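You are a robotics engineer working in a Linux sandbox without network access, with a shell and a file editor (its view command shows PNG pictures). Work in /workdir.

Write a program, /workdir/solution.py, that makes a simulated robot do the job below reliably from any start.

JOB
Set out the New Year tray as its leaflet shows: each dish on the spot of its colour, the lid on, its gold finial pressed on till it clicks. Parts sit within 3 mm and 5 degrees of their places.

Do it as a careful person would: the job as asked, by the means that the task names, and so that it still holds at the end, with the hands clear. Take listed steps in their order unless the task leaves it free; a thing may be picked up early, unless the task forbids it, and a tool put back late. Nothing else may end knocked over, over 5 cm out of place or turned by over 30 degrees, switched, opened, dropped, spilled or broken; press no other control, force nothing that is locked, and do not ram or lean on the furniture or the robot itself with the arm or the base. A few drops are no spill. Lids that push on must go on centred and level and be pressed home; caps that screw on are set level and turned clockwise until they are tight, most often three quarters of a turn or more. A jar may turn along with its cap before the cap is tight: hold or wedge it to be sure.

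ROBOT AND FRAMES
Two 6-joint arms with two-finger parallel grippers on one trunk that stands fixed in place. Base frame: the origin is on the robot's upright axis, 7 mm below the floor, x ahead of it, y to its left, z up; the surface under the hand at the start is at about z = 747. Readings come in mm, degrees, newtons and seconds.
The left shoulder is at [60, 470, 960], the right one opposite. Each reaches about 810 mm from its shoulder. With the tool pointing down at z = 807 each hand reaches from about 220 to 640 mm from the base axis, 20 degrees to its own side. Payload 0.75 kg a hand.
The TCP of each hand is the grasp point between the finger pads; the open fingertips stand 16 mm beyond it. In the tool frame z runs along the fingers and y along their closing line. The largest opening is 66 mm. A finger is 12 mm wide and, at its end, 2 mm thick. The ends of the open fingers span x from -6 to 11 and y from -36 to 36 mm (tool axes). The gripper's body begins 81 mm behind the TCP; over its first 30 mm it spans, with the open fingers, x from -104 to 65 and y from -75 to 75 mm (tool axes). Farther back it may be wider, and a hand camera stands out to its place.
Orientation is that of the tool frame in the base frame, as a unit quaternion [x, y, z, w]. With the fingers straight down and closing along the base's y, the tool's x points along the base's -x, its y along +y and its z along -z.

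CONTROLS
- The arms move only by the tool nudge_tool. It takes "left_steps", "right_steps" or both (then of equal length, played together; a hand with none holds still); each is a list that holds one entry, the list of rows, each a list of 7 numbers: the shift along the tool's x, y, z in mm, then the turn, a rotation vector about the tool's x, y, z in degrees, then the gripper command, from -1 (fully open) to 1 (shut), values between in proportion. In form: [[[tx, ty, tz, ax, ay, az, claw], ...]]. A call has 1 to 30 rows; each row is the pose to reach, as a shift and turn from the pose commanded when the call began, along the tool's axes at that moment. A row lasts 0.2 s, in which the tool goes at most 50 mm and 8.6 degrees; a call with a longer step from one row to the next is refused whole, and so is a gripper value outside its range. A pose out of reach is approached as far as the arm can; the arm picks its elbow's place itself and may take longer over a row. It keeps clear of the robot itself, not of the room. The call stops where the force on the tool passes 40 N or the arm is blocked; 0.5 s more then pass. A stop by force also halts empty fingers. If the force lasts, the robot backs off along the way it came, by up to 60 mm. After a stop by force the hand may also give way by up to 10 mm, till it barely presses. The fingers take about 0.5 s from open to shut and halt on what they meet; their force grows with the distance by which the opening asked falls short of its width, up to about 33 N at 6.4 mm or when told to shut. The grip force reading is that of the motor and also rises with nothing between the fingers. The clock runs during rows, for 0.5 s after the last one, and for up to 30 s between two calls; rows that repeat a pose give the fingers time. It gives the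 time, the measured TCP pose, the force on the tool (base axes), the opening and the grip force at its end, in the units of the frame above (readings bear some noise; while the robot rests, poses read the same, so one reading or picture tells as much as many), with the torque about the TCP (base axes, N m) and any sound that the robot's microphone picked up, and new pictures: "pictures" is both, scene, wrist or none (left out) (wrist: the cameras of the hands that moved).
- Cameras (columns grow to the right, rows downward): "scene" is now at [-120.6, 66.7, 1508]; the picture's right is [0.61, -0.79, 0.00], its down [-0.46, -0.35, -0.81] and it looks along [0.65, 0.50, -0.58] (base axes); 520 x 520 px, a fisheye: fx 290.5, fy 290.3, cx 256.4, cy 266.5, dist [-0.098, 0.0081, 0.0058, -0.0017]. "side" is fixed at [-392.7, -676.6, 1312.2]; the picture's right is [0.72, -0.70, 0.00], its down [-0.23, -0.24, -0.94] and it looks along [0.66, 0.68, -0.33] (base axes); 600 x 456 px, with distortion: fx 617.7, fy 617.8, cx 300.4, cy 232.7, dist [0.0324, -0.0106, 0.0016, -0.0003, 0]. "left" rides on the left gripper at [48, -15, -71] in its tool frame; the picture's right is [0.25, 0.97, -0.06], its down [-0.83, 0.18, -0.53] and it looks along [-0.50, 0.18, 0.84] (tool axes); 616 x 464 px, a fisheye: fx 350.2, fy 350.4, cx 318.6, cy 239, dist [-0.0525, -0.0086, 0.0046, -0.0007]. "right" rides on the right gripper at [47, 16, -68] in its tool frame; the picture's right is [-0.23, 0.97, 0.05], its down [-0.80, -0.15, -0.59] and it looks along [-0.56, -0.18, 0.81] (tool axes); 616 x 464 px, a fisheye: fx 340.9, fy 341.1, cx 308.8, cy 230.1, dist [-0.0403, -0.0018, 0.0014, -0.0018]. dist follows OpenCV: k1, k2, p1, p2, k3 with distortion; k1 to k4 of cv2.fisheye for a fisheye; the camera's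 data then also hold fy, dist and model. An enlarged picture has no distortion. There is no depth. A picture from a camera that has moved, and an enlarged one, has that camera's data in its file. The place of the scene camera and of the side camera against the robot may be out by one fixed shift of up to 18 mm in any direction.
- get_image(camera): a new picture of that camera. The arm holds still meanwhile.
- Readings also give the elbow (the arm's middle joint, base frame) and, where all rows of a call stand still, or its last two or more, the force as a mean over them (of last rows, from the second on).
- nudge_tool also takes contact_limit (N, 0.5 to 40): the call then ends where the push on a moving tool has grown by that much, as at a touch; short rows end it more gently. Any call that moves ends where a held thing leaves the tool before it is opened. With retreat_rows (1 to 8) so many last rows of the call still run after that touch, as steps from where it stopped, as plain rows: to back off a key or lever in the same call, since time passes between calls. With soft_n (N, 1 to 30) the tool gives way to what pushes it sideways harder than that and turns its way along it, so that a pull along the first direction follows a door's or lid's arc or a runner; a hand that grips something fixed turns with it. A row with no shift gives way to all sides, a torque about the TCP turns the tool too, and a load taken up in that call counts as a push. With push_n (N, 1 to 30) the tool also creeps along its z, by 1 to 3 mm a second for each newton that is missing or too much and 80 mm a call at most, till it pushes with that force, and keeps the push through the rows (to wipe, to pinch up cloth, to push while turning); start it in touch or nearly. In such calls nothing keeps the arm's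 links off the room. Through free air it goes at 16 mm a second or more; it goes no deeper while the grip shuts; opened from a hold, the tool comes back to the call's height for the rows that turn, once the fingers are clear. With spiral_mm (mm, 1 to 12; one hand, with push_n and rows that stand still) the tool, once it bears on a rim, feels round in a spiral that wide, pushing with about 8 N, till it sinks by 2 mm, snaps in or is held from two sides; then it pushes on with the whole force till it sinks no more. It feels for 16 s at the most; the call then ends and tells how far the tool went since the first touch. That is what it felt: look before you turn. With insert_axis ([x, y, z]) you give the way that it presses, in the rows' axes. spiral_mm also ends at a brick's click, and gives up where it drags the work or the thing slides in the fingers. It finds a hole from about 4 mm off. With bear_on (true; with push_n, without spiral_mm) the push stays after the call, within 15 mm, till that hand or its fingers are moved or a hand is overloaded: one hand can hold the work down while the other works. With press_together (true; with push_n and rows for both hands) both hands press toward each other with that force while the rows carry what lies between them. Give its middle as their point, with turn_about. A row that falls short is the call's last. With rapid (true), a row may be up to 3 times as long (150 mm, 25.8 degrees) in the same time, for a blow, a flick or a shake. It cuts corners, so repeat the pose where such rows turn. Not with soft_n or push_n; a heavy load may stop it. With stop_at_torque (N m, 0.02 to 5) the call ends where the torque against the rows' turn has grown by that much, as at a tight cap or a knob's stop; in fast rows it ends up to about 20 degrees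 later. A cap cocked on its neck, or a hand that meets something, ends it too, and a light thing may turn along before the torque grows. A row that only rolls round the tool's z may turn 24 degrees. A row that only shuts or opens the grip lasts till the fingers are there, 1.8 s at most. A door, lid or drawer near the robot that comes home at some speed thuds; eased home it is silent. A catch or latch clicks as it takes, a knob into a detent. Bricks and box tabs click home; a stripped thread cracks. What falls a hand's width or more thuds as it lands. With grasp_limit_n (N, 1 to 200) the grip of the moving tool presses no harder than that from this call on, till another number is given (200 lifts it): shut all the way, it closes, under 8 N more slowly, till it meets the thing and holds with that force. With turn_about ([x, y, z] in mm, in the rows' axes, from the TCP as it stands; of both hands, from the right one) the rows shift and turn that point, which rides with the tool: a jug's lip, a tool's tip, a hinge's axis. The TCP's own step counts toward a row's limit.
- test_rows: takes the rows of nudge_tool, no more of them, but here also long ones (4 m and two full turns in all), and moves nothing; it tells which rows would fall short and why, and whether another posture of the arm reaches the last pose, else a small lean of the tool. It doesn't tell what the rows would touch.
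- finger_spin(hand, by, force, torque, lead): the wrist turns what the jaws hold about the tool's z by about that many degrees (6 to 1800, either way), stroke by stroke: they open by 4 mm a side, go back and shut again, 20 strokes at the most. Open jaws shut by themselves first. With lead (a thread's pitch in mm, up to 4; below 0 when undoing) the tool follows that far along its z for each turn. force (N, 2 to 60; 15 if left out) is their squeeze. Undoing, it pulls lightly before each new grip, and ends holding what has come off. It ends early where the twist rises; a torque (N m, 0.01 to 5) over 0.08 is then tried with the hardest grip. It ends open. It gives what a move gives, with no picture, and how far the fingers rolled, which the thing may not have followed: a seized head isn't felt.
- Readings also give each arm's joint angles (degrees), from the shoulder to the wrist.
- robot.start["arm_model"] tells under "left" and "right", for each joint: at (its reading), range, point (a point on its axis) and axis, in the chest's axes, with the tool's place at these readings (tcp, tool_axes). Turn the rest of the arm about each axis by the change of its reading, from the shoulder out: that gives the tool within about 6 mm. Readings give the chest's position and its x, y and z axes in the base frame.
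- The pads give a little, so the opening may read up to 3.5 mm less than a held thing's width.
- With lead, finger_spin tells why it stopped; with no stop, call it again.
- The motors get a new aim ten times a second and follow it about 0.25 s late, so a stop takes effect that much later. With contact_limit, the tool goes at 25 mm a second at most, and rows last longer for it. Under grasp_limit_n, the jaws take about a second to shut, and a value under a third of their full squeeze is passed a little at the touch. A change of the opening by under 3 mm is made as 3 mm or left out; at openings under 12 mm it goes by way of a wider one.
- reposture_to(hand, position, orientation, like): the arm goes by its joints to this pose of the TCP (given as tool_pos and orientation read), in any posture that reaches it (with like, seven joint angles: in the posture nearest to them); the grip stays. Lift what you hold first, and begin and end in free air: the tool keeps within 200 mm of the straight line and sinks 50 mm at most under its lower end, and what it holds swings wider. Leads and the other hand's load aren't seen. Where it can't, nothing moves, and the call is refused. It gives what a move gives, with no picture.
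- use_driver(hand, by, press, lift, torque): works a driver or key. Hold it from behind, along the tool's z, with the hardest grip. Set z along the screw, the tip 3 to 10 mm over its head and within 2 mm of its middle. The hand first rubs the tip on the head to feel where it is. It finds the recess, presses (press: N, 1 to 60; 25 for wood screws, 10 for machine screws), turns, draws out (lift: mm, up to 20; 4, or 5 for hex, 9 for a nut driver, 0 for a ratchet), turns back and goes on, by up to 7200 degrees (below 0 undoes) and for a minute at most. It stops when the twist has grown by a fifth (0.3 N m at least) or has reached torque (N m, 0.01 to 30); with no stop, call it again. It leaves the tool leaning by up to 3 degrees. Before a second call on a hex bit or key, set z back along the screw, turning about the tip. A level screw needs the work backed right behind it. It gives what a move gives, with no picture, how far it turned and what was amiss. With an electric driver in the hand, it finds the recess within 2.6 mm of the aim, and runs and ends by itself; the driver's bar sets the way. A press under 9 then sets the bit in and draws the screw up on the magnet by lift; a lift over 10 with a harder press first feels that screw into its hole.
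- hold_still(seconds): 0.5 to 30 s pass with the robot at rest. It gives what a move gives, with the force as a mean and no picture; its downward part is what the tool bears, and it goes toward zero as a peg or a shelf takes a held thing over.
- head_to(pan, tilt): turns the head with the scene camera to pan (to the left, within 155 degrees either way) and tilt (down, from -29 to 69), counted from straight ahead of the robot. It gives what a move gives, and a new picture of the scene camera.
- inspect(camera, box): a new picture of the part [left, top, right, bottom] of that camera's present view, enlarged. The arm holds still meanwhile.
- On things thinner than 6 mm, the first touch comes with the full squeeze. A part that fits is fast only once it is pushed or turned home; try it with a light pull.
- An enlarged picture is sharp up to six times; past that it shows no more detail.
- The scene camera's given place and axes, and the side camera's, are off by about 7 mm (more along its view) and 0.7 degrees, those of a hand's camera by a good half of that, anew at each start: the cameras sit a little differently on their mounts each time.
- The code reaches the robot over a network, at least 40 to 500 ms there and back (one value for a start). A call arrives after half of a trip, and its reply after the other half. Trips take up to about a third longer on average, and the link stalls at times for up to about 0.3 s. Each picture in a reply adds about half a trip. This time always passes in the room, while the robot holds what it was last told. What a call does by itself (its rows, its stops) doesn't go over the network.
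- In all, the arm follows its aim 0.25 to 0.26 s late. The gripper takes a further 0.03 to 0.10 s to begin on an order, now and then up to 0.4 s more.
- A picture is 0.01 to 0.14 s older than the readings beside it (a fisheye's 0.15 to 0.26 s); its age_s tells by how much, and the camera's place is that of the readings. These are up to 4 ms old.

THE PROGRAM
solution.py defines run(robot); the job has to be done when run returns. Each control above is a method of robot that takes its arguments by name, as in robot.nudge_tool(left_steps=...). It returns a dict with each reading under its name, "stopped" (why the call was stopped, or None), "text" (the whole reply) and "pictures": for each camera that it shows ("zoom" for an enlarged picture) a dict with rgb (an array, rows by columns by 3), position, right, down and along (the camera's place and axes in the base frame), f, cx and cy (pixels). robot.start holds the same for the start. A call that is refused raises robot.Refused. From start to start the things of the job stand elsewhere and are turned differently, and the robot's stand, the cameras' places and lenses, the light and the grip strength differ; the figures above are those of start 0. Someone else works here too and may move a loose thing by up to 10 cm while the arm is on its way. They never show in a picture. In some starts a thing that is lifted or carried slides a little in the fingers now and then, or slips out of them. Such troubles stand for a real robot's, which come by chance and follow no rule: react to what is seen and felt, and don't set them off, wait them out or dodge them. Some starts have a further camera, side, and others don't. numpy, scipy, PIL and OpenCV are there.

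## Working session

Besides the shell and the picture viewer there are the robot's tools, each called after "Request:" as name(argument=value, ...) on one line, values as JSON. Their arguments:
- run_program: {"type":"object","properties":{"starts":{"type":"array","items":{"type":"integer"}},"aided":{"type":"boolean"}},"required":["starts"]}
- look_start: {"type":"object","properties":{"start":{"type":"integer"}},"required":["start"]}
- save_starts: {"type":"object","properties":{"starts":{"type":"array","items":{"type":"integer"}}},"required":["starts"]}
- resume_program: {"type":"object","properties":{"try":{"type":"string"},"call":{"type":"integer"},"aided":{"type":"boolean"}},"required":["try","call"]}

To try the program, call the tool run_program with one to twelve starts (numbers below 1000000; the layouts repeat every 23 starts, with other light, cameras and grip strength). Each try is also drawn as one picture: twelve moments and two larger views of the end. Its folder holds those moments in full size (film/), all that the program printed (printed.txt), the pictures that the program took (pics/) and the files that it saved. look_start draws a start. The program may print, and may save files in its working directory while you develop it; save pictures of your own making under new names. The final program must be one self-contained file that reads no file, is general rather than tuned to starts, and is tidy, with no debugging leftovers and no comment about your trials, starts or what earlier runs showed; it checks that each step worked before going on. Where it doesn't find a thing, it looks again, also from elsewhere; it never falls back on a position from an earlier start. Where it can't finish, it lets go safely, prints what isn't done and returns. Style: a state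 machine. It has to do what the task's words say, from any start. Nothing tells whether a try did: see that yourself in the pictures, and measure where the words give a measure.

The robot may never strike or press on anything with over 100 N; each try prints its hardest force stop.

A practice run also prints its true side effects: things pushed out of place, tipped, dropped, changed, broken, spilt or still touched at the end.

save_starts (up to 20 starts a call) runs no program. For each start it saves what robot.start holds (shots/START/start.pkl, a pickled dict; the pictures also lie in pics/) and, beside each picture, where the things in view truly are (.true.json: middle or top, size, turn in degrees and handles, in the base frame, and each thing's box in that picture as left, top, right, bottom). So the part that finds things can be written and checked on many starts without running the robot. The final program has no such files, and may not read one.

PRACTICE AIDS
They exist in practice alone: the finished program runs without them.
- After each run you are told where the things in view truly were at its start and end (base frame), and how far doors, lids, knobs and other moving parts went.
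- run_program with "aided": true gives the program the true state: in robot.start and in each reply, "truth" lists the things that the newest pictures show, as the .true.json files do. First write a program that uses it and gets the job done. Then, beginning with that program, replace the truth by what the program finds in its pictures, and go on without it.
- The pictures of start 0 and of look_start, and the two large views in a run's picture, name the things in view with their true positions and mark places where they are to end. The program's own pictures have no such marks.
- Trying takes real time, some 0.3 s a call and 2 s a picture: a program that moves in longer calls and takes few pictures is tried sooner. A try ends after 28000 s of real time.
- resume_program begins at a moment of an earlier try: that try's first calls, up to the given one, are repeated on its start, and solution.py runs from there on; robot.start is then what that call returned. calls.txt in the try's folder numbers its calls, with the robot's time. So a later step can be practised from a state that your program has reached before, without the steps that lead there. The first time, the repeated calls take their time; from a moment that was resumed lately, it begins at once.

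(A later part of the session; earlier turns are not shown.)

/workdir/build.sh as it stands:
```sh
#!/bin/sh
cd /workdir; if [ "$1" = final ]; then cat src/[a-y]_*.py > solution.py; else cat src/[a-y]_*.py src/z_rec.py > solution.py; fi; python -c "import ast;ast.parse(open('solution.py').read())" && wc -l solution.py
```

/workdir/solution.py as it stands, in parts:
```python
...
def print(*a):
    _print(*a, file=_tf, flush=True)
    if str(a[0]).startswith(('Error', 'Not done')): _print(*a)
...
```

```bash
cd /workdir && cat src/h_job.py
```

```text
# ---------------------------------------------------------------- the job

MOST_MOVES, MOST_SETBACKS_IN_A_ROW = 60, 8
TRAVEL_HEIGHT, HOVER = 125.0, 50.0
EMPTY_GAP, UNSURE_HEIGHT = 0.8, 12.0
# How thick a finger is where its sloping back is to meet the cup's rim.
FINGER_AT_RIM = 6.5
# A push grows in steps of so many newtons. Friction takes a share, so up to so many times the wanted force is asked for.
PUSH_STEP, PUSH_ALLOWANCE = 3.0, 1.75
# The ways in which a part may have left the pose in which it was last seen.
PUSHED, TIPPED, TURNED = spread(45, 1, 0, 4), spread(10, 10, 7, 8), spread(0, 0, 0, 30)
# What the numerical libraries raise when a picture shows too little to work with.
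FAILED_FIT = (ValueError, QhullError, cv2.error)


class Job:
    """The state machine. Each state is a method that does one step and returns the next state."""

    def __init__(self, robot):
        self.robot, self.head = robot, Head(robot)
        self.hands = [Hand(robot, side) for side in ("left", "right")]
        self.table = None
        self.surveyed = self.clicked = False
        self.moves = self.setbacks = 0
        self.hand = self.part = self.grip = self.origin = self.anchor = self.target = self.first_step = None
        self.holding = self.spanning = self.placing = self.returning = False

    def run(self):
        state = self.prepare
        while state:
            try:
                state = state()
            except (Setback, self.robot.Refused, *FAILED_FIT) as trouble:
                print(f"Setback in {state.__name__}: {trouble}")
                self.setbacks += 1
                state = self.recover if self.setbacks <= MOST_SETBACKS_IN_A_ROW else self.finish
            except Impasse as trouble:
                print(f"Cannot go on: {trouble}")
                state = self.finish

    # ---- looking round

    def prepare(self):
        """Find and measure the tray, then the board and the leaflet."""
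        self.park()
        for aim in Head.AIMS:
            self.head.turn_to(aim)
            view = self.head.overview()
            rough = find_tray(view)
            if rough:
                break
        else:
            raise Impasse("the tray is not to be seen")
        tray = self.nearest_hand(rough).gauge(rough)
        seen = inv(rough.frame) @ view.camera
        view.camera = tray.frame @ pose(seen[:3, 3] * tray.scale / rough.scale, seen[:3, :3])
        self.head.correction = view.camera @ inv(camera_of(self.head.picture))
        table = Table(view, tray)
        table.find_board(view)
        self.park()
        for aim in Head.AIMS:
            self.head.turn_to(aim)
            table.read_leaflet(self.head.view(tray.frame[:3, 3] + grid((170, 380), (-330, 300), (0, 270))))
            if table.leaflet:
                self.table = table
                table.discover(view)
                self.surveyed = not table.missing()
                return self.choose if self.surveyed else self.survey
        raise Impasse("the leaflet cannot be read")

    def survey(self):
        """See where everything is now, looking from elsewhere for what is missing."""
        self.park()
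        for aim in Head.AIMS:
            self.head.turn_to(aim)
            view = self.head.overview()
            if self.table.confirm(view):
                self.table.discover(view)
                self.surveyed = True
                if not self.table.missing():
                    return self.choose
        if not self.surveyed:
            raise Setback("the tray is no longer to be seen")
        return self.search

    def search(self):
        """Look for the missing parts with the hand cameras."""
        table = self.table
        for hand in self.hands:
            self.park(but=hand)
            shoulder = np.r_[hand.linkage.shoulder[:2], table.level]
            toward = heading(table.tray.frame[:3, 3] - shoulder)
            last_places = [np.r_[part.frame[:2, 3], table.level] for step in table.missing() for part in table.lost.get(step, [])]
            sweep = [shoulder + 430 * bearing(azimuth) for azimuth in (toward - 40, toward - 10, min(toward + 30, 40))]
            for spot in [spot for spot in last_places if norm(spot - shoulder) < 700] + sweep:
                table.discover(hand.overlook(spot, self.floor))
                if not table.missing():
                    return self.choose
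        return self.choose

    def verify(self):
        """Look from above at a part whose height the head camera could not tell."""
        table, part = self.table, self.part
        hand = self.hand = self.nearest_hand(table.tray)
        self.park(but=hand)
        view, group = hand.overlook(np.r_[part.middle[:2], table.level], self.floor), table.tray_group(part)
        hand.sight(view, group, table.besides(*group))
        if not hand.sight(view, [part], [], (TIPPED,)) or part.doubt[2, 2] > UNSURE_HEIGHT ** 2:
            table.lose(part)
            raise Setback(f"the {part} is not where it seemed to be")
        return self.choose

    def choose(self):
        """Plan the next move, in the leaflet's order."""
        table, steps = self.table, self.table.open_steps()
        if self.clicked:
            return self.finish
        self.part = max(table.besides(), key=lambda part: part.doubt[2, 2])
        if self.part.doubt[2, 2] > UNSURE_HEIGHT ** 2:
            return self.verify
        step = steps[0] if steps else ("finial", "")
        if step[0] == "lid" and not self.surveyed:
            return self.survey
        parts = [part for part in table.having(*step) if not (steps and table.in_place(part))]
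        move = None if table.missing()[step] else next_move(table, self.hands, parts, self.setbacks)
        if not self.surveyed and not (move and table.in_place(move.part.at(move.place))):
            return self.survey
        if move is None:
            raise Setback(f"the {name_of(*step)} " + ("is not to be seen" if table.missing()[step] else "cannot be taken"))
        self.moves += 1
        if self.moves > MOST_MOVES:
            raise Impasse("the parts do not stay in their places")
        self.hand, self.part, self.grip, self.origin = move.hand, move.part, move.grip, move.part.frame
        self.head_for(move.place)
        self.first_step = self.tip_over if move.tipping else self.approach
        return self.first_step if self.hand.deviation.sightings else self.take_bearings

    def take_bearings(self):
        """Learn how an arm deviates from all that its camera sees, since any one thing may have been moved."""
        self.park(but=self.hand)
        view = self.hand.overlook(self.part.frame[:3, 3], self.floor)
        if not self.hand.sight(view, [replace(part, doubt=spread(2, 1, 0.3, 0.5)) for part in self.table.besides()], []):
            raise Setback(f"the {self.hand.side} hand's camera does not find the parts")
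        return self.first_step

    # ---- moving one part

    def approach(self):
        """Hover over the part and find it with the hand camera."""
        hand, part = self.hand, self.part
        self.park(but=hand)
        hand.opening = self.width + 14
        hand.travel(raised(part.frame, HOVER + 2 * np.sqrt(part.doubt[2, 2])) @ self.grip, self.floor)
        view = hand.look()
        self.find_part(view)
        for other in self.table.besides(part, *self.table.tray_group()):
            if other.beside(moved(part.frame @ self.grip, FINGERTIP)) < 25:
                hand.sight(view, [other], self.table.besides(other))
        return self.grasp

    def grasp(self):
        """Straddle the part, shut the fingers and check that it is between them."""
        hand, part = self.hand, self.part
        room = min(*room_for((part.frame @ self.grip)[None], self.width + 8, self.table.obstacles(part)),
                   *room_inside(part, self.grip[None], self.width + 8) + 3)
        if room < 7:
            hand.opening = self.width + max(room + 4, 7)
        self.come_over(lambda: part.frame @ raised(self.grip, 19), self.find_part)
        self.surveyed, aim = False, part.frame @ self.grip
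        hand.move(aim, 6)
        if hand.tool[2, 3] > aim[2, 3] + 2 or apart(hand.tool, aim) > (1.8 if self.width > 5 else 3):
            hand.settle(aim, 1.2)
        if hand.tool[2, 3] > aim[2, 3] + 4:
            raise Setback(f"the fingers do not get down on the {part}")
        hand.set_opening(0)
        if not self.has_hold():
            hand.set_opening(hand.gap + 6)
            raise Setback(f"the fingers did not close on the {part}")
        self.holding, self.returning, hand.clicks = True, False, 0
        self.grip = self.grip @ pose((inv(part.frame @ self.grip) @ hand.tool)[:3, 3] * [1, 0, 1])
        return self.press if part.kind == "finial" and norm(difference(part.frame, self.goal)[:3]) < 5 else self.lift

    def lift(self):
        """Raise the part a little and see how it hangs in the fingers."""
        self.hand.move(raised(self.hand.tool, 10), 4)
        self.check_hold(self.hand.look())
        return self.carry

    def carry(self):
        """Take the part, level, to above its goal, passing just over what stands in the way."""
        hand, part = self.hand, self.part
        part.frame = hand.tool @ inv(self.grip)
        others = self.table.besides(part)
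        way = route(hand, part, self.grip, raised(self.goal, 40))
        tops = [other.hull()[:, 2].max() for other in others if other.beside(way[:, :3, 3]).min() < part.radius + 15]
        way[:, 2, 3] = max([self.table.level + DISH_HEIGHT * part.scale, *tops]) + 11
        if tilt_of(part.frame) > 10:
            hand.move(raised(hand.tool, max(way[0, 2, 3] - part.hull()[:, 2].min(), 0)), 8)
        for _ in range(3):
            hand.move(way[0] @ self.grip, 12)
            if hand.tool[2, 3] > (way[0] @ self.grip)[2, 3] - 3:
                break
        hand.regain_command()
        hand.follow(hand.paced([hand.posture(frame @ self.grip) for frame in way], 22))
        self.watch()
        return self.lower

    def lower(self):
        """Bring the part down, lining it up above each edge that it has to pass."""
        hand, kind = self.hand, self.part.kind
        for attempt in range(4):
            for height in self.gates():
                self.line_up(height)
            height = self.release_height()
            hand.move(raised(self.goal, height - 0.3) @ self.grip, 3, free=False)
            aside, high = self.watch()
            for _ in range(HANDLING[kind].pushes if self.placing else 0):
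                if high < height + 0.8 or aside > 2.5 or (kind == "dish" and high > height + 4):
                    break
                hand.bear_down(PUSH_STEP)
                aside, high = self.watch()
            if self.placing and kind in ("cup", "finial") and high < 5:
                return self.span_cup if kind == "cup" else self.press
            if high < height + (2.5 if self.placing else 6 + 3 * attempt):
                return self.regrip if self.placing and kind == "dish" and high > 1.2 else self.release
            hand.move(raised(hand.tool, 10), 4)
        raise Setback(f"the {self.part} does not go down into its place")

    def regrip(self):
        """Let a dish sink the last of its way, then take it again, since it may stick and need a push."""
        hand = self.hand
        hand.relax()
        hand.set_opening(hand.gap + 2 * HANDLING["dish"].release)
        hand.set_opening(0)
        return self.press if self.has_hold() else self.release

    def span_cup(self):
        """The cup fits its ring snugly and tilts if pushed on one side, so set the open fingers on both sides of its rim."""
        hand, cup = self.hand, self.part
        self.let_go()
        cup.frame = self.goal
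        grip, hand.opening = centred_grip(hand, cup), 2 * (cup.scale * (CUP_RADIUS - CUP_WALL) - FINGER_AT_RIM)
        hand.travel(raised(self.goal, HOVER) @ grip, self.floor)
        self.find_anchor(hand.look())
        self.come_over(lambda: self.goal @ raised(grip, 19), self.find_anchor)
        self.spanning = True
        hand.move(self.goal @ grip, 4, free=False)
        return self.press

    def press(self):
        """Press the part home, harder and harder, till it clicks or has had the force that it may take."""
        hand, most = self.hand, HANDLING[self.part.kind].force
        for _ in range(int(PUSH_ALLOWANCE * most / PUSH_STEP)):
            if hand.clicks or hand.force[2] > most:
                break
            hand.bear_down(PUSH_STEP)
        self.clicked = self.part.kind == "finial" and hand.clicks > 0
        return self.release

    def release(self):
        """Let go, draw back and check where the part stands."""
        hand, part, table = self.hand, self.part, self.table
        self.let_go()
        part.frame = self.goal
        view = hand.look()
        self.find_anchor(view)
        fit, seen = table.measure(view, part, spread(2.5, 2.5, 3, 2.5))
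        if fit.match < 0.5:
            table.lose(part)
            raise Setback(f"the {part} is not where it was put")
        part.frame, part.doubt = seen.frame, seen.doubt
        if self.placing and not table.in_place(part):
            raise Setback(f"the {part} does not sit in its place")
        if self.placing and part.kind == "finial" and not self.clicked:
            raise Setback("the finial has not clicked")
        if self.returning:
            return self.survey
        if self.placing:
            self.setbacks = 0
        return self.choose

    # ---- trouble and the end

    def tip_over(self):
        """Push a part that lies on its side back onto its foot, then see how it stands."""
        hand, part = self.hand, self.part
        self.park(but=hand)
        self.find_part(hand.overlook(np.r_[part.middle[:2], self.table.level], self.floor))
        self.surveyed, hand.opening, start = False, TIPPING_GAP, part.frame @ self.grip
        hand.travel(start, self.floor)
        hand.move(pose(-(TIPPING_RUN_UP + part.height) * bearing(heading(part.frame[:3, 2]))) @ start, 4, free=False)
        return self.survey

    def recover(self):
        """Put down what is still held, then look at everything again."""
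        self.surveyed = False
        if self.holding and self.hand.gap < EMPTY_GAP:
            self.holding = False
            self.part.frame = self.hand.tool @ inv(self.grip)
            self.table.lose(self.part)
        if self.holding and not self.returning:
            spot = Planner(self.table, self.hands, self.part, 0).resting_place(self.hand, self.grip)
            self.head_for(self.origin if spot is None else spot)
            self.returning = True
            return self.carry
        self.set_down()
        if self.hand and self.setbacks % 3 == 0:
            self.park()
            self.hand.deviation = Deviation(self.hand.linkage)
        return self.survey if self.table else self.prepare

    def finish(self):
        """Let go, draw both hands back and tell how the job stands."""
        for step in (self.set_down, self.park):
            try:
                step()
            except (Setback, self.robot.Refused) as trouble:
                print(f"While drawing back: {trouble}")
        undone = [name_of(*step) for step in (self.table.open_steps() if self.table else WANTED)]
        if undone or not self.clicked:
            print("Not done:", ", ".join(undone) or "the finial has not clicked")
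        else:
            print("Done: the dishes are on their spots, the lid is on and the finial has clicked.")

    # ---- helpers of the states

    @property
    def floor(self):
        return (self.table.level if self.table else TABLE_HEIGHT + 30) + TRAVEL_HEIGHT

    @property
    def width(self):
        return HANDLING[self.part.kind].width * self.part.scale

    @property
    def foot(self):
        """The points of the part that are lined up; how a round part is turned hardly matters."""
        return DISH_CORNERS if self.part.kind == "dish" else circle(0.3 * self.part.radius)

    @property
    def goal(self):
        return self.anchor.frame @ self.target if self.placing else self.target

    def head_for(self, place):
        """A place in the tray or on the lid moves with it; any other is fixed."""
        self.placing = self.table.in_place(self.part.at(place))
        self.anchor = self.table.having("lid")[0] if self.placing and self.part.kind == "finial" else self.table.tray
        self.target = inv(self.anchor.frame) @ place if self.placing else place

    def park(self, but=None):
        for hand in self.hands:
            if hand is not but:
                hand.park(self.floor)

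    def nearest_hand(self, part):
        return min(self.hands, key=lambda hand: norm(part.middle - hand.linkage.shoulder))

    def has_hold(self):
        return max(self.width - 4, EMPTY_GAP) < self.hand.gap < self.width + 2.5

    def come_over(self, aim, find):
        """Bring the empty hand to the pose that aim gives, until what it finds in its pictures agrees."""
        for _ in range(4):
            self.hand.settle(aim(), 1.2)
            find(self.hand.look())
            if apart(self.hand.tool, aim()) < 2.5:
                return
        raise Setback(f"the hand does not come to rest over the {self.part}")

    def find_part(self, view):
        """See the part with the hand camera, and check that it lies as the plan took it to."""
        hand, part = self.hand, self.part
        if not hand.sight(view, [part], self.table.besides(part), (PUSHED, TIPPED, PUSHED + TURNED)):
            self.table.lose(part)
            raise Setback(f"the {part} is not where it was")
        part.frame = right_way_round(view, part)
        if part.gone_from(self.origin) > 12:
            raise Setback(f"the {part} has been moved")
        if hand.linkage.margin(hand.posture(part.frame @ self.grip)) < 2:
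            raise Setback(f"the {part} is out of reach")

    def find_anchor(self, view):
        """Check the hand's pose against the tray or the lid, or against the parts round a free spot."""
        hand, table = self.hand, self.table
        if not self.placing:
            others = [other for other in table.besides(self.part, *table.tray_group()) if view.shows(other.hull()).mean() > 0.6]
            for other in sorted(others, key=lambda other: apart(other.frame, self.goal))[:2]:
                hand.sight(view, [other], table.besides(other))
            return
        group = table.tray_group(self.part)
        shown = group if self.anchor is table.tray else [self.anchor]
        before = self.anchor.frame
        if not hand.sight(view, shown, table.besides(*shown), (PUSHED,)):
            raise Setback(f"the {self.anchor} is not where it was")
        if shown is not group:
            shift(table.tray_group(self.part, self.anchor), self.anchor.frame @ inv(before) @ table.tray.frame)
        if apart(self.anchor.frame, before) > 10:
            raise Setback(f"the {self.anchor} has moved")

    def check_hold(self, view):
        if not self.has_hold():
            raise Setback(f"the {self.part} has slipped out")
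        self.grip = self.hand.grip_on(view, self.part, self.grip, self.table.besides(self.part))
        self.part.frame = self.hand.tool @ inv(self.grip)

    def watch(self):
        """See the held part and its goal in one picture. Tells how far aside and how high its foot is."""
        view, part = self.hand.look(), self.part
        self.check_hold(view)
        self.find_anchor(view)
        part.frame = self.hand.tool @ inv(self.grip)
        errors = part.outer(self.foot) - part.at(self.goal).outer(self.foot)
        return norm(errors[:, :2], axis=1).max(), errors[:, 2].mean()

    def gates(self):
        """Heights over the goal at which the part's foot is just above edges that it has to pass."""
        edges = {"cup": [DIVIDER_TOP - TRAY_FLOOR], "dish": [DISH_HEIGHT, RIM_TOP - TRAY_FLOOR, DIVIDER_TOP - TRAY_FLOOR],
                 "lid": [DISH_HEIGHT, RIM_TOP - TRAY_FLOOR], "finial": [STUD_TOP - FLANGE_TOP]}
        return self.part.scale * np.array(edges[self.part.kind] if self.placing else [DISH_HEIGHT]) + 3

    def line_up(self, height):
        """Bring the held part to so high over its goal, until the camera agrees."""
        tolerance = 0.9 if self.placing and height < 25 else 1.8
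        for attempt in range(4):
            foot = moved(inv(self.grip), self.part.scale * self.foot)
            self.hand.settle(raised(self.goal, height) @ self.grip, tolerance, foot)
            aside = self.watch()[0]
            if aside < tolerance * (1.25 + 0.25 * attempt):
                return
        if aside > 5:
            raise Setback(f"the {self.part} cannot be lined up")

    def release_height(self):
        """Between close neighbours the part is let go a little high, where the fingers have room to open."""
        heights = np.arange(0, 4.0)
        tools = np.array([raised(self.goal, height) @ self.grip for height in heights])
        room = room_for(tools, self.width + 2 * HANDLING[self.part.kind].release, self.table.besides(self.part))
        return heights[min((room < -0.7).sum(), len(heights) - 1)]

    def let_go(self):
        """Free the part and draw back. Fingers that span the cup wedge in it, so they have to close."""
        hand = self.hand
        with suppress(Setback):
            hand.relax()
        each = -FINGER_AT_RIM if self.spanning else HANDLING[self.part.kind].release
        self.holding = self.spanning = False
        hand.set_opening(hand.gap + 2 * each)
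        tool = hand.tool
        hand.move(raised(tool, 14), 4)
        hand.move(raised(tool, HOVER), 20)

    def set_down(self):
        """As a last resort, lower what is held onto whatever is under it, and let go."""
        if self.holding:
            hand = self.hand
            with suppress(Setback):
                for _ in range(30):
                    before = hand.tool
                    hand.move(raised(before, -5), 3, free=False)
                    if hand.tool[2, 3] > before[2, 3] - 1:
                        break
        if self.holding or self.spanning:
            self.let_go()


def run(robot):
    Job(robot).run()
```

```bash
cd /workdir && ./build.sh final && python - <<'E'
import ast,re,collections
s=open('solution.py').read()
t=ast.parse(s)
w=collections.Counter(re.findall(r'\w+',s))
names=set()
for n in ast.walk(t):
    if isinstance(n,(ast.FunctionDef,ast.ClassDef)): names.add(n.name)
    if isinstance(n,ast.Name) and isinstance(n.ctx,ast.Store): names.add(n.id)
    if isinstance(n,ast.Attribute) and isinstance(n.ctx,ast.Store): names.add(n.attr)
    if isinstance(n,ast.alias): names.add(n.asname or n.name)
print([n for n in names if w[n]<2], max(map(len,s.splitlines())))
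print(re.findall(r'truth|open\(|imwrite|pickle',s))
E
rm -rf exp/src_final4; cp -r src exp/src_final4; df -h /workdir | tail -1
```

```text
2174 solution.py
['__str__'] 132
[]
/dev/vda        252G   14G   69G  17% /
```

Request:
run_program(starts=[4014,4015,4016,4017,4018,4019,4020,4021,4022,4023,4024,4025])

```text
start 4014: the program ran to its end; ended at 624 s after 403 calls; force stops 0; side effects: none; picture: runs/056_start4014/film.png
truly, at the start (base frame, mm): new year tray middle [478.0, 296.0, 755.0], turned -94.0 degrees; candy cup middle [442.0, 51.0, 761.0], turned -97.0 degrees; peanut roll dish middle [340.0, -53.0, 761.0], turned -81.0 degrees; roast peanut dish middle [479.0, 113.0, 761.0], turned 0.0 degrees; sesame ball dish middle [354.0, 45.0, 761.0], turned 47.0 degrees; green pea dish middle [570.0, 16.0, 761.0], turned -85.0 degrees; peanut roll dish middle [453.0, -57.0, 761.0], turned -121.0 degrees; roast peanut dish middle [578.0, 108.0, 761.0], turned 13.0 degrees; sesame ball dish middle [354.0, 155.0, 761.0], turned 141.0 degrees; green pea dish middle [537.0, -95.0, 761.0], turned 86.0 degrees; window lid middle [533.0, 654.0, 774.0], turned -143.0 degrees; lid finial middle [319.0, 252.0, 759.0], turned 38.0 degrees; new year tray board middle [468.0, 280.0, 737.0], turned -93.0 degrees
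truly, at the end (base frame, mm): new year tray middle [479.0, 295.0, 755.0], turned -94.0 degrees; candy cup middle [479.0, 296.0, 770.0], turned -46.0 degrees; peanut roll dish middle [474.0, 227.0, 770.0], turned -95.0 degrees; roast peanut dish middle [525.0, 242.0, 770.0], turned -50.0 degrees; sesame ball dish middle [548.0, 290.0, 770.0], turned -5.0 degrees; green pea dish middle [532.0, 341.0, 770.0], turned 41.0 degrees; peanut roll dish middle [485.0, 365.0, 770.0], turned 86.0 degrees; roast peanut dish middle [434.0, 348.0, 770.0], turned 131.0 degrees; sesame ball dish middle [408.0, 300.0, 770.0], turned 176.0 degrees; green pea dish middle [425.0, 250.0, 770.0], turned -139.0 degrees; window lid middle [479.0, 296.0, 782.0], turned 168.0 degrees; lid finial middle [479.0, 296.0, 814.0], turned 66.0 degrees
Done: the dishes are on their spots, the lid is on and the finial has clicked.

start 4015: the program ran to its end; ended at 859 s after 526 calls; force stops 0; side effects: none; picture: runs/056_start4015/film.png
truly, at the start (base frame, mm): new year tray middle [500.0, 182.0, 759.0], turned -89.0 degrees; candy cup middle [487.0, 0.0, 765.0], turned 56.0 degrees; peanut roll dish middle [356.0, 8.0, 765.0], turned 18.0 degrees; roast peanut dish middle [567.0, -38.0, 765.0], turned -10.0 degrees; sesame ball dish middle [574.0, -210.0, 765.0], turned 11.0 degrees; green pea dish middle [543.0, -109.0, 765.0], turned -164.0 degrees; peanut roll dish middle [299.0, -208.0, 765.0], turned -62.0 degrees; roast peanut dish middle [461.0, -207.0, 765.0], turned 100.0 degrees; sesame ball dish middle [336.0, 158.0, 765.0], turned 42.0 degrees; green pea dish middle [326.0, -77.0, 765.0], turned 102.0 degrees; window lid middle [511.0, 503.0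, 776.0], turned 92.0 degrees; lid finial middle [356.0, 380.0, 762.0], turned 51.0 degrees; new year tray board middle [481.0, 149.0, 742.0], turned -94.0 degrees
truly, at the end (base frame, mm): new year tray middle [497.0, 184.0, 759.0], turned -89.0 degrees; candy cup middle [497.0, 185.0, 773.0], turned 82.0 degrees; peanut roll dish middle [495.0, 249.0, 773.0], turned 91.0 degrees; roast peanut dish middle [543.0, 140.0, 773.0], turned -43.0 degrees; sesame ball dish middle [560.0, 186.0, 773.0], turned 1.0 degrees; green pea dish middle [541.0, 231.0, 773.0], turned 45.0 degrees; peanut roll dish middle [498.0, 119.0, 773.0], turned -88.0 degrees; roast peanut dish middle [449.0, 229.0, 773.0], turned 136.0 degrees; sesame ball dish middle [431.0, 184.0, 773.0], turned -179.0 degrees; green pea dish middle [452.0, 137.0, 773.0], turned -134.0 degrees; window lid middle [497.0, 185.0, 784.0], turned 57.0 degrees; lid finial middle [497.0, 185.0, 814.0], turned -15.0 degrees
Done: the dishes are on their spots, the lid is on and the finial has clicked.

start 4016: the program ran to its end; ended at 740 s after 433 calls; force stops 0; side effects: none; picture: runs/056_start4016/film.png
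truly, at the start (base frame, mm): new year tray middle [466.0, 280.0, 754.0], turned -92.0 degrees; candy cup middle [442.0, 38.0, 759.0], turned -33.0 degrees; peanut roll dish middle [319.0, 137.0, 759.0], turned -144.0 degrees; roast peanut dish middle [448.0, -60.0, 759.0], turned 156.0 degrees; sesame ball dish middle [527.0, 112.0, 759.0], turned -48.0 degrees; green pea dish middle [294.0, -81.0, 759.0], turned 67.0 degrees; peanut roll dish middle [547.0, 29.0, 759.0], turned 25.0 degrees; roast peanut dish middle [552.0, -99.0, 759.0], turned 167.0 degrees; sesame ball dish middle [426.0, 120.0, 759.0], turned -73.0 degrees; green pea dish middle [317.0, 37.0, 759.0], turned -71.0 degrees; window lid middle [478.0, 522.0, 771.0], turned 60.0 degrees; lid finial middle [327.0, 550.0, 757.0], turned 2.0 degrees; new year tray board middle [446.0, 276.0, 737.0], turned -94.0 degrees
truly, at the end (base frame, mm): new year tray middle [467.0, 280.0, 754.0], turned -93.0 degrees; candy cup middle [467.0, 280.0, 767.0], turned 7.0 degrees; peanut roll dish middle [464.0, 217.0, 767.0], turned -93.0 degrees; roast peanut dish middle [425.0, 326.0, 767.0], turned 133.0 degrees; sesame ball dish middle [404.0, 283.0, 767.0], turned 177.0 degrees; green pea dish middle [421.0, 236.0, 767.0], turned -138.0 degrees; peanut roll dish middle [471.0, 343.0, 767.0], turned 88.0 degrees; roast peanut dish middle [509.0, 234.0, 767.0], turned -48.0 degrees; sesame ball dish middle [531.0, 276.0, 767.0], turned -3.0 degrees; green pea dish middle [513.0, 322.0, 767.0], turned 42.0 degrees; window lid middle [467.0, 280.0, 778.0], turned 31.0 degrees; lid finial middle [467.0, 280.0, 807.0], turned -35.0 degrees
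Done: the dishes are on their spots, the lid is on and the finial has clicked.

start 4017: the program ran to its end; ended at 597 s after 379 calls; force stops 0; side effects: none; picture: runs/056_start4017/film.png
truly, at the start (base frame, mm): new year tray middle [475.0, 324.0, 766.0], turned -83.0 degrees; candy cup middle [462.0, -16.0, 772.0], turned -160.0 degrees; peanut roll dish middle [555.0, 148.0, 772.0], turned 73.0 degrees; roast peanut dish middle [305.0, 267.0, 772.0], turned 98.0 degrees; sesame ball dish middle [590.0, 42.0, 772.0], turned -78.0 degrees; green pea dish middle [333.0, -61.0, 772.0], turned 162.0 degrees; peanut roll dish middle [371.0, 40.0, 772.0], turned 145.0 degrees; roast peanut dish middle [446.0, 120.0, 772.0], turned -48.0 degrees; sesame ball dish middle [626.0, -60.0, 772.0], turned -143.0 degrees; green pea dish middle [315.0, 137.0, 772.0], turned 20.0 degrees; window lid middle [460.0, 641.0, 783.0], turned -116.0 degrees; lid finial middle [342.0, 360.0, 769.0], turned 77.0 degrees; new year tray board middle [467.0, 296.0, 748.0], turned -90.0 degrees
truly, at the end (base frame, mm): new year tray middle [477.0, 324.0, 766.0], turned -83.0 degrees; candy cup middle [478.0, 324.0, 780.0], turned 150.0 degrees; peanut roll dish middle [484.0, 257.0, 780.0], turned -84.0 degrees; roast peanut dish middle [424.0, 366.0, 780.0], turned 142.0 degrees; sesame ball dish middle [411.0, 316.0, 780.0], turned -173.0 degrees; green pea dish middle [434.0, 272.0, 780.0], turned -128.0 degrees; peanut roll dish middle [469.0, 391.0, 780.0], turned 97.0 degrees; roast peanut dish middle [530.0, 282.0, 780.0], turned -39.0 degrees; sesame ball dish middle [544.0, 331.0, 780.0], turned 6.0 degrees; green pea dish middle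 [519.0, 376.0, 780.0], turned 52.0 degrees; window lid middle [476.0, 324.0, 792.0], turned -157.0 degrees; lid finial middle [476.0, 324.0, 822.0], turned 78.0 degrees
Done: the dishes are on their spots, the lid is on and the finial has clicked.

start 4018: the program ran to its end; ended at 949 s after 498 calls; force stops 0; side effects: none; picture: runs/056_start4018/film.png
truly, at the start (base frame, mm): new year tray middle [483.0, 220.0, 757.0], turned -96.0 degrees; candy cup middle [308.0, 240.0, 763.0], turned -121.0 degrees; peanut roll dish middle [561.0, 62.0, 763.0], turned -159.0 degrees; roast peanut dish middle [545.0, -39.0, 763.0], turned -31.0 degrees; sesame ball dish middle [589.0, -161.0, 763.0], turned -169.0 degrees; green pea dish middle [467.0, 44.0, 763.0], turned -11.0 degrees; peanut roll dish middle [352.0, -30.0, 763.0], turned 159.0 degrees; roast peanut dish middle [456.0, -145.0, 763.0], turned -168.0 degrees; sesame ball dish middle [325.0, 62.0, 763.0], turned -45.0 degrees; green pea dish middle [346.0, -105.0, 763.0], turned -75.0 degrees; window lid middle [548.0, 551.0, 773.0], turned -112.0 degrees; lid finial middle [457.0, 421.0, 760.0], turned -133.0 degrees; new year tray board middle [475.0, 215.0, 741.0], turned -95.0 degrees; new year tray leaflet middle [784.0, 286.0, 868.0], turned -98.0 degrees
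truly, at the end (base frame, mm): new year tray middle [485.0, 219.0, 757.0], turned -96.0 degrees; candy cup middle [485.0, 219.0, 770.0], turned -109.0 degrees; peanut roll dish middle [491.0, 280.0, 770.0], turned 84.0 degrees; roast peanut dish middle [524.0, 172.0, 770.0], turned -51.0 degrees; sesame ball dish middle [425.0, 225.0, 770.0], turned 174.0 degrees; green pea dish middle [533.0, 257.0, 771.0], turned 39.0 degrees; peanut roll dish middle [479.0, 159.0, 770.0], turned -96.0 degrees; roast peanut dish middle [448.0, 266.0, 771.0], turned 129.0 degrees; sesame ball dish middle [546.0, 212.0, 770.0], turned -7.0 degrees; green pea dish middle [438.0, 181.0, 770.0], turned -141.0 degrees; window lid middle [485.0, 219.0, 781.0], turned -158.0 degrees; lid finial middle [485.0, 219.0, 808.0], turned -161.0 degrees
Done: the dishes are on their spots, the lid is on and the finial has clicked.

start 4019: the program ran to its end; ended at 797 s after 494 calls; force stops 0; side effects: none; picture: runs/056_start4019/film.png
truly, at the start (base frame, mm): new year tray middle [497.0, 234.0, 770.0], turned -93.0 degrees; candy cup middle [463.0, -6.0, 776.0], turned 64.0 degrees; peanut roll dish middle [587.0, -100.0, 776.0], turned 134.0 degrees; roast peanut dish middle [372.0, 59.0, 776.0], turned 72.0 degrees; sesame ball dish middle [341.0, -27.0, 776.0], turned 8.0 degrees; green pea dish middle [589.0, 86.0, 776.0], turned 158.0 degrees; peanut roll dish middle [331.0, -157.0, 774.0], turned -100.0 degrees; roast peanut dish middle [458.0, 87.0, 776.0], turned -41.0 degrees; sesame ball dish middle [562.0, -2.0, 776.0], turned -6.0 degrees; green pea dish middle [461.0, -107.0, 776.0], turned -103.0 degrees; window lid middle [470.0,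 530.0, 788.0], turned 44.0 degrees; lid finial middle [314.0, 216.0, 774.0], turned 141.0 degrees; new year tray board middle [473.0, 233.0, 753.0], turned -89.0 degrees; new year tray leaflet middle [762.0, 153.0, 880.0], turned -87.0 degrees
truly, at the end (base frame, mm): new year tray middle [497.0, 234.0, 770.0], turned -93.0 degrees; candy cup middle [496.0, 234.0, 784.0], turned 120.0 degrees; peanut roll dish middle [501.0, 301.0, 784.0], turned 86.0 degrees; roast peanut dish middle [452.0, 284.0, 784.0], turned 132.0 degrees; sesame ball dish middle [563.0, 231.0, 784.0], turned -3.0 degrees; green pea dish middle [546.0, 279.0, 784.0], turned 42.0 degrees; peanut roll dish middle [492.0, 168.0, 784.0], turned -93.0 degrees; roast peanut dish middle [542.0, 185.0, 784.0], turned -48.0 degrees; sesame ball dish middle [431.0, 237.0, 784.0], turned 177.0 degrees; green pea dish middle [447.0, 190.0, 784.0], turned -138.0 degrees; window lid middle [497.0, 234.0, 796.0], turned 14.0 degrees; lid finial middle [497.0, 234.0, 826.0], turned 159.0 degrees
Done: the dishes are on their spots, the lid is on and the finial has clicked.

start 4020: the program ran to its end; ended at 979 s after 495 calls; force stops 0; side effects: none; picture: runs/056_start4020/film.png
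truly, at the start (base frame, mm): new year tray middle [472.0, 230.0, 756.0], turned -79.0 degrees; candy cup middle [439.0, -7.0, 763.0], turned 98.0 degrees; peanut roll dish middle [555.0, 67.0, 763.0], turned -177.0 degrees; roast peanut dish middle [330.0, -9.0, 763.0], turned -157.0 degrees; sesame ball dish middle [573.0, -35.0, 763.0], turned 142.0 degrees; green pea dish middle [334.0, 75.0, 763.0], turned 78.0 degrees; peanut roll dish middle [457.0, -122.0, 763.0], turned -28.0 degrees; roast peanut dish middle [448.0, 63.0, 763.0], turned 160.0 degrees; sesame ball dish middle [571.0, -122.0, 763.0], turned 115.0 degrees; green pea dish middle [344.0, -126.0, 763.0], turned -121.0 degrees; window lid middle [468.0, 534.0, 775.0], turned 144.0 degrees; lid finial middle [461.0, 381.0, 760.0], turned -44.0 degrees; new year tray board middle [442.0, 219.0, 738.0], turned -88.0 degrees; new year tray leaflet middle [746.0, 229.0, 865.0], turned -96.0 degrees
truly, at the end (base frame, mm): new year tray middle [472.0, 230.0, 756.0], turned -79.0 degrees; candy cup middle [473.0, 230.0, 771.0], turned 176.0 degrees; peanut roll dish middle [459.0, 300.0, 771.0], turned 101.0 degrees; roast peanut dish middle [530.0, 191.0, 771.0], turned -34.0 degrees; sesame ball dish middle [542.0, 244.0, 771.0], turned 11.0 degrees; green pea dish middle [512.0, 288.0, 771.0], turned 56.0 degrees; peanut roll dish middle [486.0, 161.0, 771.0], turned -79.0 degrees; roast peanut dish middle [414.0, 269.0, 771.0], turned 146.0 degrees; sesame ball dish middle [403.0, 218.0, 771.0], turned -169.0 degrees; green pea dish middle [433.0, 173.0, 771.0], turned -124.0 degrees; window lid middle [473.0, 230.0, 783.0], turned 98.0 degrees; lid finial middle [473.0, 230.0, 816.0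], turned -66.0 degrees
Setback in carry: the left arm stopped: stopped in row 5 (left hand): the held thing left the tool; the commanded pose is now the measured one
Done: the dishes are on their spots, the lid is on and the finial has clicked.

start 4021: the program ran to its end; ended at 1129 s after 674 calls; force stops 0; side effects: none; picture: runs/056_start4021/film.png
truly, at the start (base frame, mm): new year tray middle [570.0, 164.0, 768.0], turned -98.0 degrees; candy cup middle [535.0, -112.0, 774.0], turned 50.0 degrees; peanut roll dish middle [633.0, -21.0, 774.0], turned -40.0 degrees; roast peanut dish middle [412.0, -26.0, 774.0], turned 180.0 degrees; sesame ball dish middle [602.0, -223.0, 774.0], turned -10.0 degrees; green pea dish middle [563.0, 5.0, 774.0], turned -119.0 degrees; peanut roll dish middle [507.0, -193.0, 774.0], turned 55.0 degrees; roast peanut dish middle [611.0, -123.0, 774.0], turned -81.0 degrees; sesame ball dish middle [404.0, -187.0, 774.0], turned -6.0 degrees; green pea dish middle [429.0, -108.0, 774.0], turned 127.0 degrees; window lid middle [575.0, 395.0, 785.0], turned -16.0 degrees; lid finial middle [419.0, 273.0, 771.0], turned -175.0 degrees; new year tray board middle [547.0, 132.0, 751.0], turned -95.0 degrees
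truly, at the end (base frame, mm): new year tray middle [569.0, 165.0, 768.0], turned -98.0 degrees; candy cup middle [569.0, 164.0, 782.0], turned 119.0 degrees; peanut roll dish middle [559.0, 100.0, 782.0], turned -98.0 degrees; roast peanut dish middle [529.0, 218.0, 782.0], turned 127.0 degrees; sesame ball dish middle [633.0, 156.0, 782.0], turned -8.0 degrees; green pea dish middle [621.0, 205.0, 782.0], turned 37.0 degrees; peanut roll dish middle [577.0, 231.0, 782.0], turned 82.0 degrees; roast peanut dish middle [608.0, 113.0, 782.0], turned -53.0 degrees; sesame ball dish middle [503.0, 174.0, 782.0], turned 172.0 degrees; green pea dish middle [515.0, 126.0, 782.0], turned -143.0 degrees; window lid middle [569.0, 164.0, 793.0], turned -38.0 degrees; lid finial middle [569.0, 164.0, 824.0], turned 76.0 degrees
Done: the dishes are on their spots, the lid is on and the finial has clicked.

start 4022: the program ran to its end; ended at 1021 s after 510 calls; force stops 0; side effects: none; picture: runs/056_start4022/film.png
truly, at the start (base frame, mm): new year tray middle [430.0, 213.0, 768.0], turned 89.0 degrees; candy cup middle [451.0, -28.0, 774.0], turned 96.0 degrees; peanut roll dish middle [364.0, -33.0, 774.0], turned -47.0 degrees; roast peanut dish middle [464.0, -115.0, 774.0], turned -1.0 degrees; sesame ball dish middle [571.0, -157.0, 774.0], turned 131.0 degrees; green pea dish middle [555.0, -38.0, 774.0], turned -50.0 degrees; peanut roll dish middle [443.0, 63.0, 774.0], turned -41.0 degrees; roast peanut dish middle [361.0, 52.0, 774.0], turned -15.0 degrees; sesame ball dish middle [576.0, 67.0, 774.0], turned -88.0 degrees; green pea dish middle [306.0, -148.0, 774.0], turned 17.0 degrees; window lid middle [560.0, 542.0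, 785.0], turned -65.0 degrees; lid finial middle [397.0, 358.0, 771.0], turned -106.0 degrees; new year tray board middle [474.0, 214.0, 751.0], turned -93.0 degrees
truly, at the end (base frame, mm): new year tray middle [431.0, 212.0, 768.0], turned 89.0 degrees; candy cup middle [431.0, 211.0, 782.0], turned -143.0 degrees; peanut roll dish middle [432.0, 276.0, 781.0], turned 89.0 degrees; roast peanut dish middle [387.0, 257.0, 781.0], turned 134.0 degrees; sesame ball dish middle [367.0, 213.0, 781.0], turned 179.0 degrees; green pea dish middle [384.0, 167.0, 781.0], turned -136.0 degrees; peanut roll dish middle [429.0, 147.0, 781.0], turned -91.0 degrees; roast peanut dish middle [476.0, 165.0, 781.0], turned -46.0 degrees; sesame ball dish middle [495.0, 210.0, 781.0], turned -1.0 degrees; green pea dish middle [477.0, 257.0, 781.0], turned 44.0 degrees; window lid middle [432.0, 212.0, 793.0], turned -104.0 degrees; lid finial middle [432.0, 212.0, 822.0], turned -126.0 degrees
Setback in approach: the cup has been moved
Done: the dishes are on their spots, the lid is on and the finial has clicked.

start 4023: the program ran to its end; ended at 798 s after 512 calls; force stops 0; side effects: none; picture: runs/056_start4023/film.png
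truly, at the start (base frame, mm): new year tray middle [466.0, 171.0, 761.0], turned -79.0 degrees; candy cup middle [441.0, -69.0, 767.0], turned 173.0 degrees; peanut roll dish middle [513.0, -69.0, 767.0], turned 63.0 degrees; roast peanut dish middle [291.0, -139.0, 767.0], turned -116.0 degrees; sesame ball dish middle [431.0, -162.0, 767.0], turned 108.0 degrees; green pea dish middle [312.0, -64.0, 767.0], turned -82.0 degrees; peanut roll dish middle [532.0, 18.0, 767.0], turned 179.0 degrees; roast peanut dish middle [443.0, 15.0, 767.0], turned -122.0 degrees; sesame ball dish middle [317.0, 23.0, 767.0], turned -93.0 degrees; green pea dish middle [563.0, -164.0, 767.0], turned 170.0 degrees; window lid middle [467.0, 518.0, 778.0], turned 93.0 degrees; lid finial middle [606.0, 408.0, 765.0], turned 109.0 degrees; new year tray board middle [455.0, 179.0, 745.0], turned -96.0 degrees; new year tray leaflet middle [761.0, 183.0, 872.0], turned -103.0 degrees
truly, at the end (base frame, mm): new year tray middle [471.0, 169.0, 761.0], turned -79.0 degrees; candy cup middle [471.0, 169.0, 774.0], turned 103.0 degrees; peanut roll dish middle [483.0, 109.0, 774.0], turned -79.0 degrees; roast peanut dish middle [522.0, 135.0, 775.0], turned -34.0 degrees; sesame ball dish middle [411.0, 157.0, 774.0], turned -169.0 degrees; green pea dish middle [505.0, 220.0, 774.0], turned 56.0 degrees; peanut roll dish middle [460.0, 229.0, 774.0], turned 101.0 degrees; roast peanut dish middle [421.0, 204.0, 775.0], turned 146.0 degrees; sesame ball dish middle [532.0, 180.0, 774.0], turned 11.0 degrees; green pea dish middle [436.0, 118.0, 774.0], turned -124.0 degrees; window lid middle [472.0, 168.0, 785.0], turned 48.0 degrees; lid finial middle [472.0, 168.0, 813.0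], turned 77.0 degrees
Done: the dishes are on their spots, the lid is on and the finial has clicked.

start 4024: the program ran to its end; ended at 956 s after 489 calls; force stops 0; side effects: none; picture: runs/056_start4024/film.png
truly, at the start (base frame, mm): new year tray middle [484.0, 245.0, 762.0], turned -86.0 degrees; candy cup middle [495.0, -24.0, 767.0], turned -146.0 degrees; peanut roll dish middle [480.0, 68.0, 767.0], turned 3.0 degrees; roast peanut dish middle [586.0, -118.0, 767.0], turned -172.0 degrees; sesame ball dish middle [363.0, -138.0, 767.0], turned -65.0 degrees; green pea dish middle [342.0, 84.0, 767.0], turned 180.0 degrees; peanut roll dish middle [485.0, -109.0, 767.0], turned -100.0 degrees; roast peanut dish middle [587.0, -27.0, 767.0], turned -95.0 degrees; sesame ball dish middle [310.0, 238.0, 767.0], turned 67.0 degrees; green pea dish middle [351.0, -6.0, 767.0], turned 150.0 degrees; window lid middle [479.0, 492.0, 778.0], turned -86.0 degrees; lid finial middle [311.0, 451.0, 765.0], turned -174.0 degrees; new year tray board middle [466.0, 226.0, 745.0], turned -86.0 degrees
truly, at the end (base frame, mm): new year tray middle [483.0, 246.0, 762.0], turned -86.0 degrees; candy cup middle [483.0, 246.0, 775.0], turned 134.0 degrees; peanut roll dish middle [478.0, 309.0, 775.0], turned 95.0 degrees; roast peanut dish middle [434.0, 287.0, 775.0], turned 139.0 degrees; sesame ball dish middle [545.0, 251.0, 775.0], turned 4.0 degrees; green pea dish middle [441.0, 198.0, 775.0], turned -131.0 degrees; peanut roll dish middle [488.0, 182.0, 775.0], turned -85.0 degrees; roast peanut dish middle [530.0, 204.0, 775.0], turned -41.0 degrees; sesame ball dish middle [419.0, 242.0, 775.0], turned -175.0 degrees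; green pea dish middle [523.0, 294.0, 775.0], turned 49.0 degrees; window lid middle [482.0, 245.0, 786.0], turned -121.0 degrees; lid finial middle [482.0, 245.0, 815.0], turned 160.0 degrees
Done: the dishes are on their spots, the lid is on and the finial has clicked.

start 4025: the program ran to its end; ended at 740 s after 461 calls; force stops 0; side effects: none; picture: runs/056_start4025/film.png
truly, at the start (base frame, mm): new year tray middle [467.0, 334.0, 771.0], turned -75.0 degrees; candy cup middle [489.0, 45.0, 777.0], turned -113.0 degrees; peanut roll dish middle [563.0, 41.0, 777.0], turned 85.0 degrees; roast peanut dish middle [383.0, -67.0, 777.0], turned 148.0 degrees; sesame ball dish middle [634.0, -42.0, 777.0], turned 157.0 degrees; green pea dish middle [487.0, -76.0, 777.0], turned -132.0 degrees; peanut roll dish middle [570.0, 169.0, 777.0], turned -151.0 degrees; roast peanut dish middle [369.0, 130.0, 777.0], turned 4.0 degrees; sesame ball dish middle [472.0, 140.0, 777.0], turned -40.0 degrees; green pea dish middle [386.0, 26.0, 777.0], turned -107.0 degrees; window lid middle [409.0, 628.0, 789.0], turned 156.0 degrees; lid finial middle [299.0, 355.0, 774.0], turned 112.0 degrees; new year tray board middle [451.0, 288.0, 753.0], turned -84.0 degrees; new year tray leaflet middle [742.0, 406.0, 880.0], turned -81.0 degrees
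truly, at the end (base frame, mm): new year tray middle [467.0, 334.0, 771.0], turned -75.0 degrees; candy cup middle [468.0, 333.0, 785.0], turned -146.0 degrees; peanut roll dish middle [450.0, 401.0, 785.0], turned 105.0 degrees; roast peanut dish middle [408.0, 368.0, 785.0], turned 150.0 degrees; sesame ball dish middle [401.0, 316.0, 785.0], turned -165.0 degrees; green pea dish middle [432.0, 274.0, 785.0], turned -120.0 degrees; peanut roll dish middle [485.0, 267.0, 785.0], turned -75.0 degrees; roast peanut dish middle [526.0, 299.0, 785.0], turned -30.0 degrees; sesame ball dish middle [534.0, 351.0, 785.0], turned 15.0 degrees; green pea dish middle [502.0, 393.0, 785.0], turned 60.0 degrees; window lid middle [468.0, 333.0, 797.0], turned 119.0 degrees; lid finial middle [468.0, 333.0, 829.0], turned 116.0 degrees
Setback in grasp: the cup has been moved
Done: the dishes are on their spots, the lid is on and the finial has clicked.
```

```bash
cd /workdir && cat tools/ends.py && cat > /tmp/e056.txt <<'E'
4014 479 295 755 -94 479 296 770 -46 474 227 770 -95 525 242 770 -50 548 290 770 -5 532 341 770 41 485 365 770 86 434 348 770 131 408 300 770 176 425 250 770 -139 479 296 782 168 479 296 814 66
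4015 497 184 759 -89 497 185 773 82 495 249 773 91 543 140 773 -43 560 186 773 1 541 231 773 45 498 119 773 -88 449 229 773 136 431 184 773 -179 452 137 773 -134 497 185 784 57 497 185 814 -15
4016 467 280 754 -93 467 280 767 7 464 217 767 -93 425 326 767 133 404 283 767 177 421 236 767 -138 471 343 767 88 509 234 767 -48 531 276 767 -3 513 322 767 42 467 280 778 31 467 280 807 -35
4017 477 324 766 -83 478 324 780 150 484 257 780 -84 424 366 780 142 411 316 780 -173 434 272 780 -128 469 391 780 97 530 282 780 -39 544 331 780 6 519 376 780 52 476 324 792 -157 476 324 822 78
4018 485 219 757 -96 485 219 770 -109 491 280 770 84 524 172 770 -51 425 225 770 174 533 257 771 39 479 159 770 -96 448 266 771 129 546 212 770 -7 438 181 770 -141 485 219 781 -158 485 219 808 -161
4019 497 234 770 -93 496 234 784 120 501 301 784 86 452 284 784 132 563 231 784 -3 546 279 784 42 492 168 784 -93 542 185 784 -48 431 237 784 177 447 190 784 -138 497 234 796 14 497 234 826 159
4020 472 230 756 -79 473 230 771 176 459 300 771 101 530 191 771 -34 542 244 771 11 512 288 771 56 486 161 771 -79 414 269 771 146 403 218 771 -169 433 173 771 -124 473 230 783 98 473 230 816 -66
4021 569 165 768 -98 569 164 782 119 559 100 782 -98 529 218 782 127 633 156 782 -8 621 205 782 37 577 231 782 82 608 113 782 -53 503 174 782 172 515 126 782 -143 569 164 793 -38 569 164 824 76
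4022 431 212 768 89 431 211 782 -143 432 276 781 89 387 257 781 134 367 213 781 179 384 167 781 -136 429 147 781 -91 476 165 781 -46 495 210 781 -1 477 257 781 44 432 212 793 -104 432 212 822 -126
4023 471 169 761 -79 471 169 774 103 483 109 774 -79 522 135 775 -34 411 157 774 -169 505 220 774 56 460 229 774 101 421 204 775 146 532 180 774 11 436 118 774 -124 472 168 785 48 472 168 813 77
4024 483 246 762 -86 483 246 775 134 478 309 775 95 434 287 775 139 545 251 775 4 441 198 775 -131 488 182 775 -85 530 204 775 -41 419 242 775 -175 523 294 775 49 482 245 786 -121 482 245 815 160
4025 467 334 771 -75 468 333 785 -146 450 401 785 105 408 368 785 150 401 316 785 -165 432 274 785 -120 485 267 785 -75 526 299 785 -30 534 351 785 15 502 393 785 60 468 333 797 119 468 333 829 116
E
python tools/ends.py /tmp/e056.txt; ls runs/056_start4020
```

```text
"""ends.py file: lines 'start tray(x y z yaw) cup g w b y g w b y lid finial' as 48 numbers"""
import sys,numpy as np
K=[0,45,90,135]*2
for l in open(sys.argv[1]):
    s,*v=l.split();v=np.array(v,float).reshape(12,4);T=v[0];D=v[2:10]
    S=np.linalg.norm(D[:,:2]-T[:2],axis=1).mean()/66.35;base=T[2]-11*S;E=[];Y=[]
    for d,k in zip(D,K):
        dy=(d[3]-T[3]-k+90)%180-90;a=np.radians(d[3]-dy);Y.append(abs(dy))
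        E.append(np.linalg.norm(d[:3]-[T[0]+66.35*S*np.cos(a),T[1]+66.35*S*np.sin(a),base+25*S]))
    o=[np.linalg.norm(v[i,:3]-[*T[:2],base+h*S]) for i,h in((1,25),(10,36.5),(11,66.8))]
    print(s,'S %.3f dishes %.1f mm %d deg; cup %.1f lid %.1f finial %.1f (on lid: %.1f)'%(S,max(E),max(Y),*o,np.linalg.norm(v[11,:3]-v[10,:3]-[0,0,30.3*S])))
4014 S 1.053 dishes 1.7 mm 1 deg; cup 1.0 lid 1.0 finial 1.0 (on lid: 0.1)
4015 S 0.976 dishes 2.0 mm 1 deg; cup 1.1 lid 1.0 finial 1.1 (on lid: 0.4)
4016 S 0.949 dishes 2.0 mm 1 deg; cup 0.3 lid 0.2 finial 0.0 (on lid: 0.2)
4017 S 1.014 dishes 1.9 mm 1 deg; cup 1.0 lid 1.0 finial 1.2 (on lid: 0.7)
4018 S 0.915 dishes 1.7 mm 1 deg; cup 0.2 lid 0.7 finial 0.1 (on lid: 0.7)
4019 S 1.003 dishes 1.6 mm 1 deg; cup 1.0 lid 0.4 finial 0.0 (on lid: 0.4)
4020 S 1.059 dishes 1.4 mm 0 deg; cup 1.0 lid 1.0 finial 1.3 (on lid: 0.9)
4021 S 0.993 dishes 1.5 mm 0 deg; cup 1.0 lid 1.1 finial 1.2 (on lid: 0.9)
4022 S 0.969 dishes 1.5 mm 0 deg; cup 1.1 lid 1.0 finial 1.0 (on lid: 0.4)
4023 S 0.925 dishes 1.5 mm 0 deg; cup 0.1 lid 1.5 finial 1.5 (on lid: 0.0)
4024 S 0.955 dishes 1.6 mm 1 deg; cup 0.4 lid 1.5 finial 1.4 (on lid: 0.1)
4025 S 1.038 dishes 1.1 mm 0 deg; cup 1.5 lid 1.5 finial 1.4 (on lid: 0.6)
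calls.txt
film
film.png
pics
printed.txt
solution.py
```

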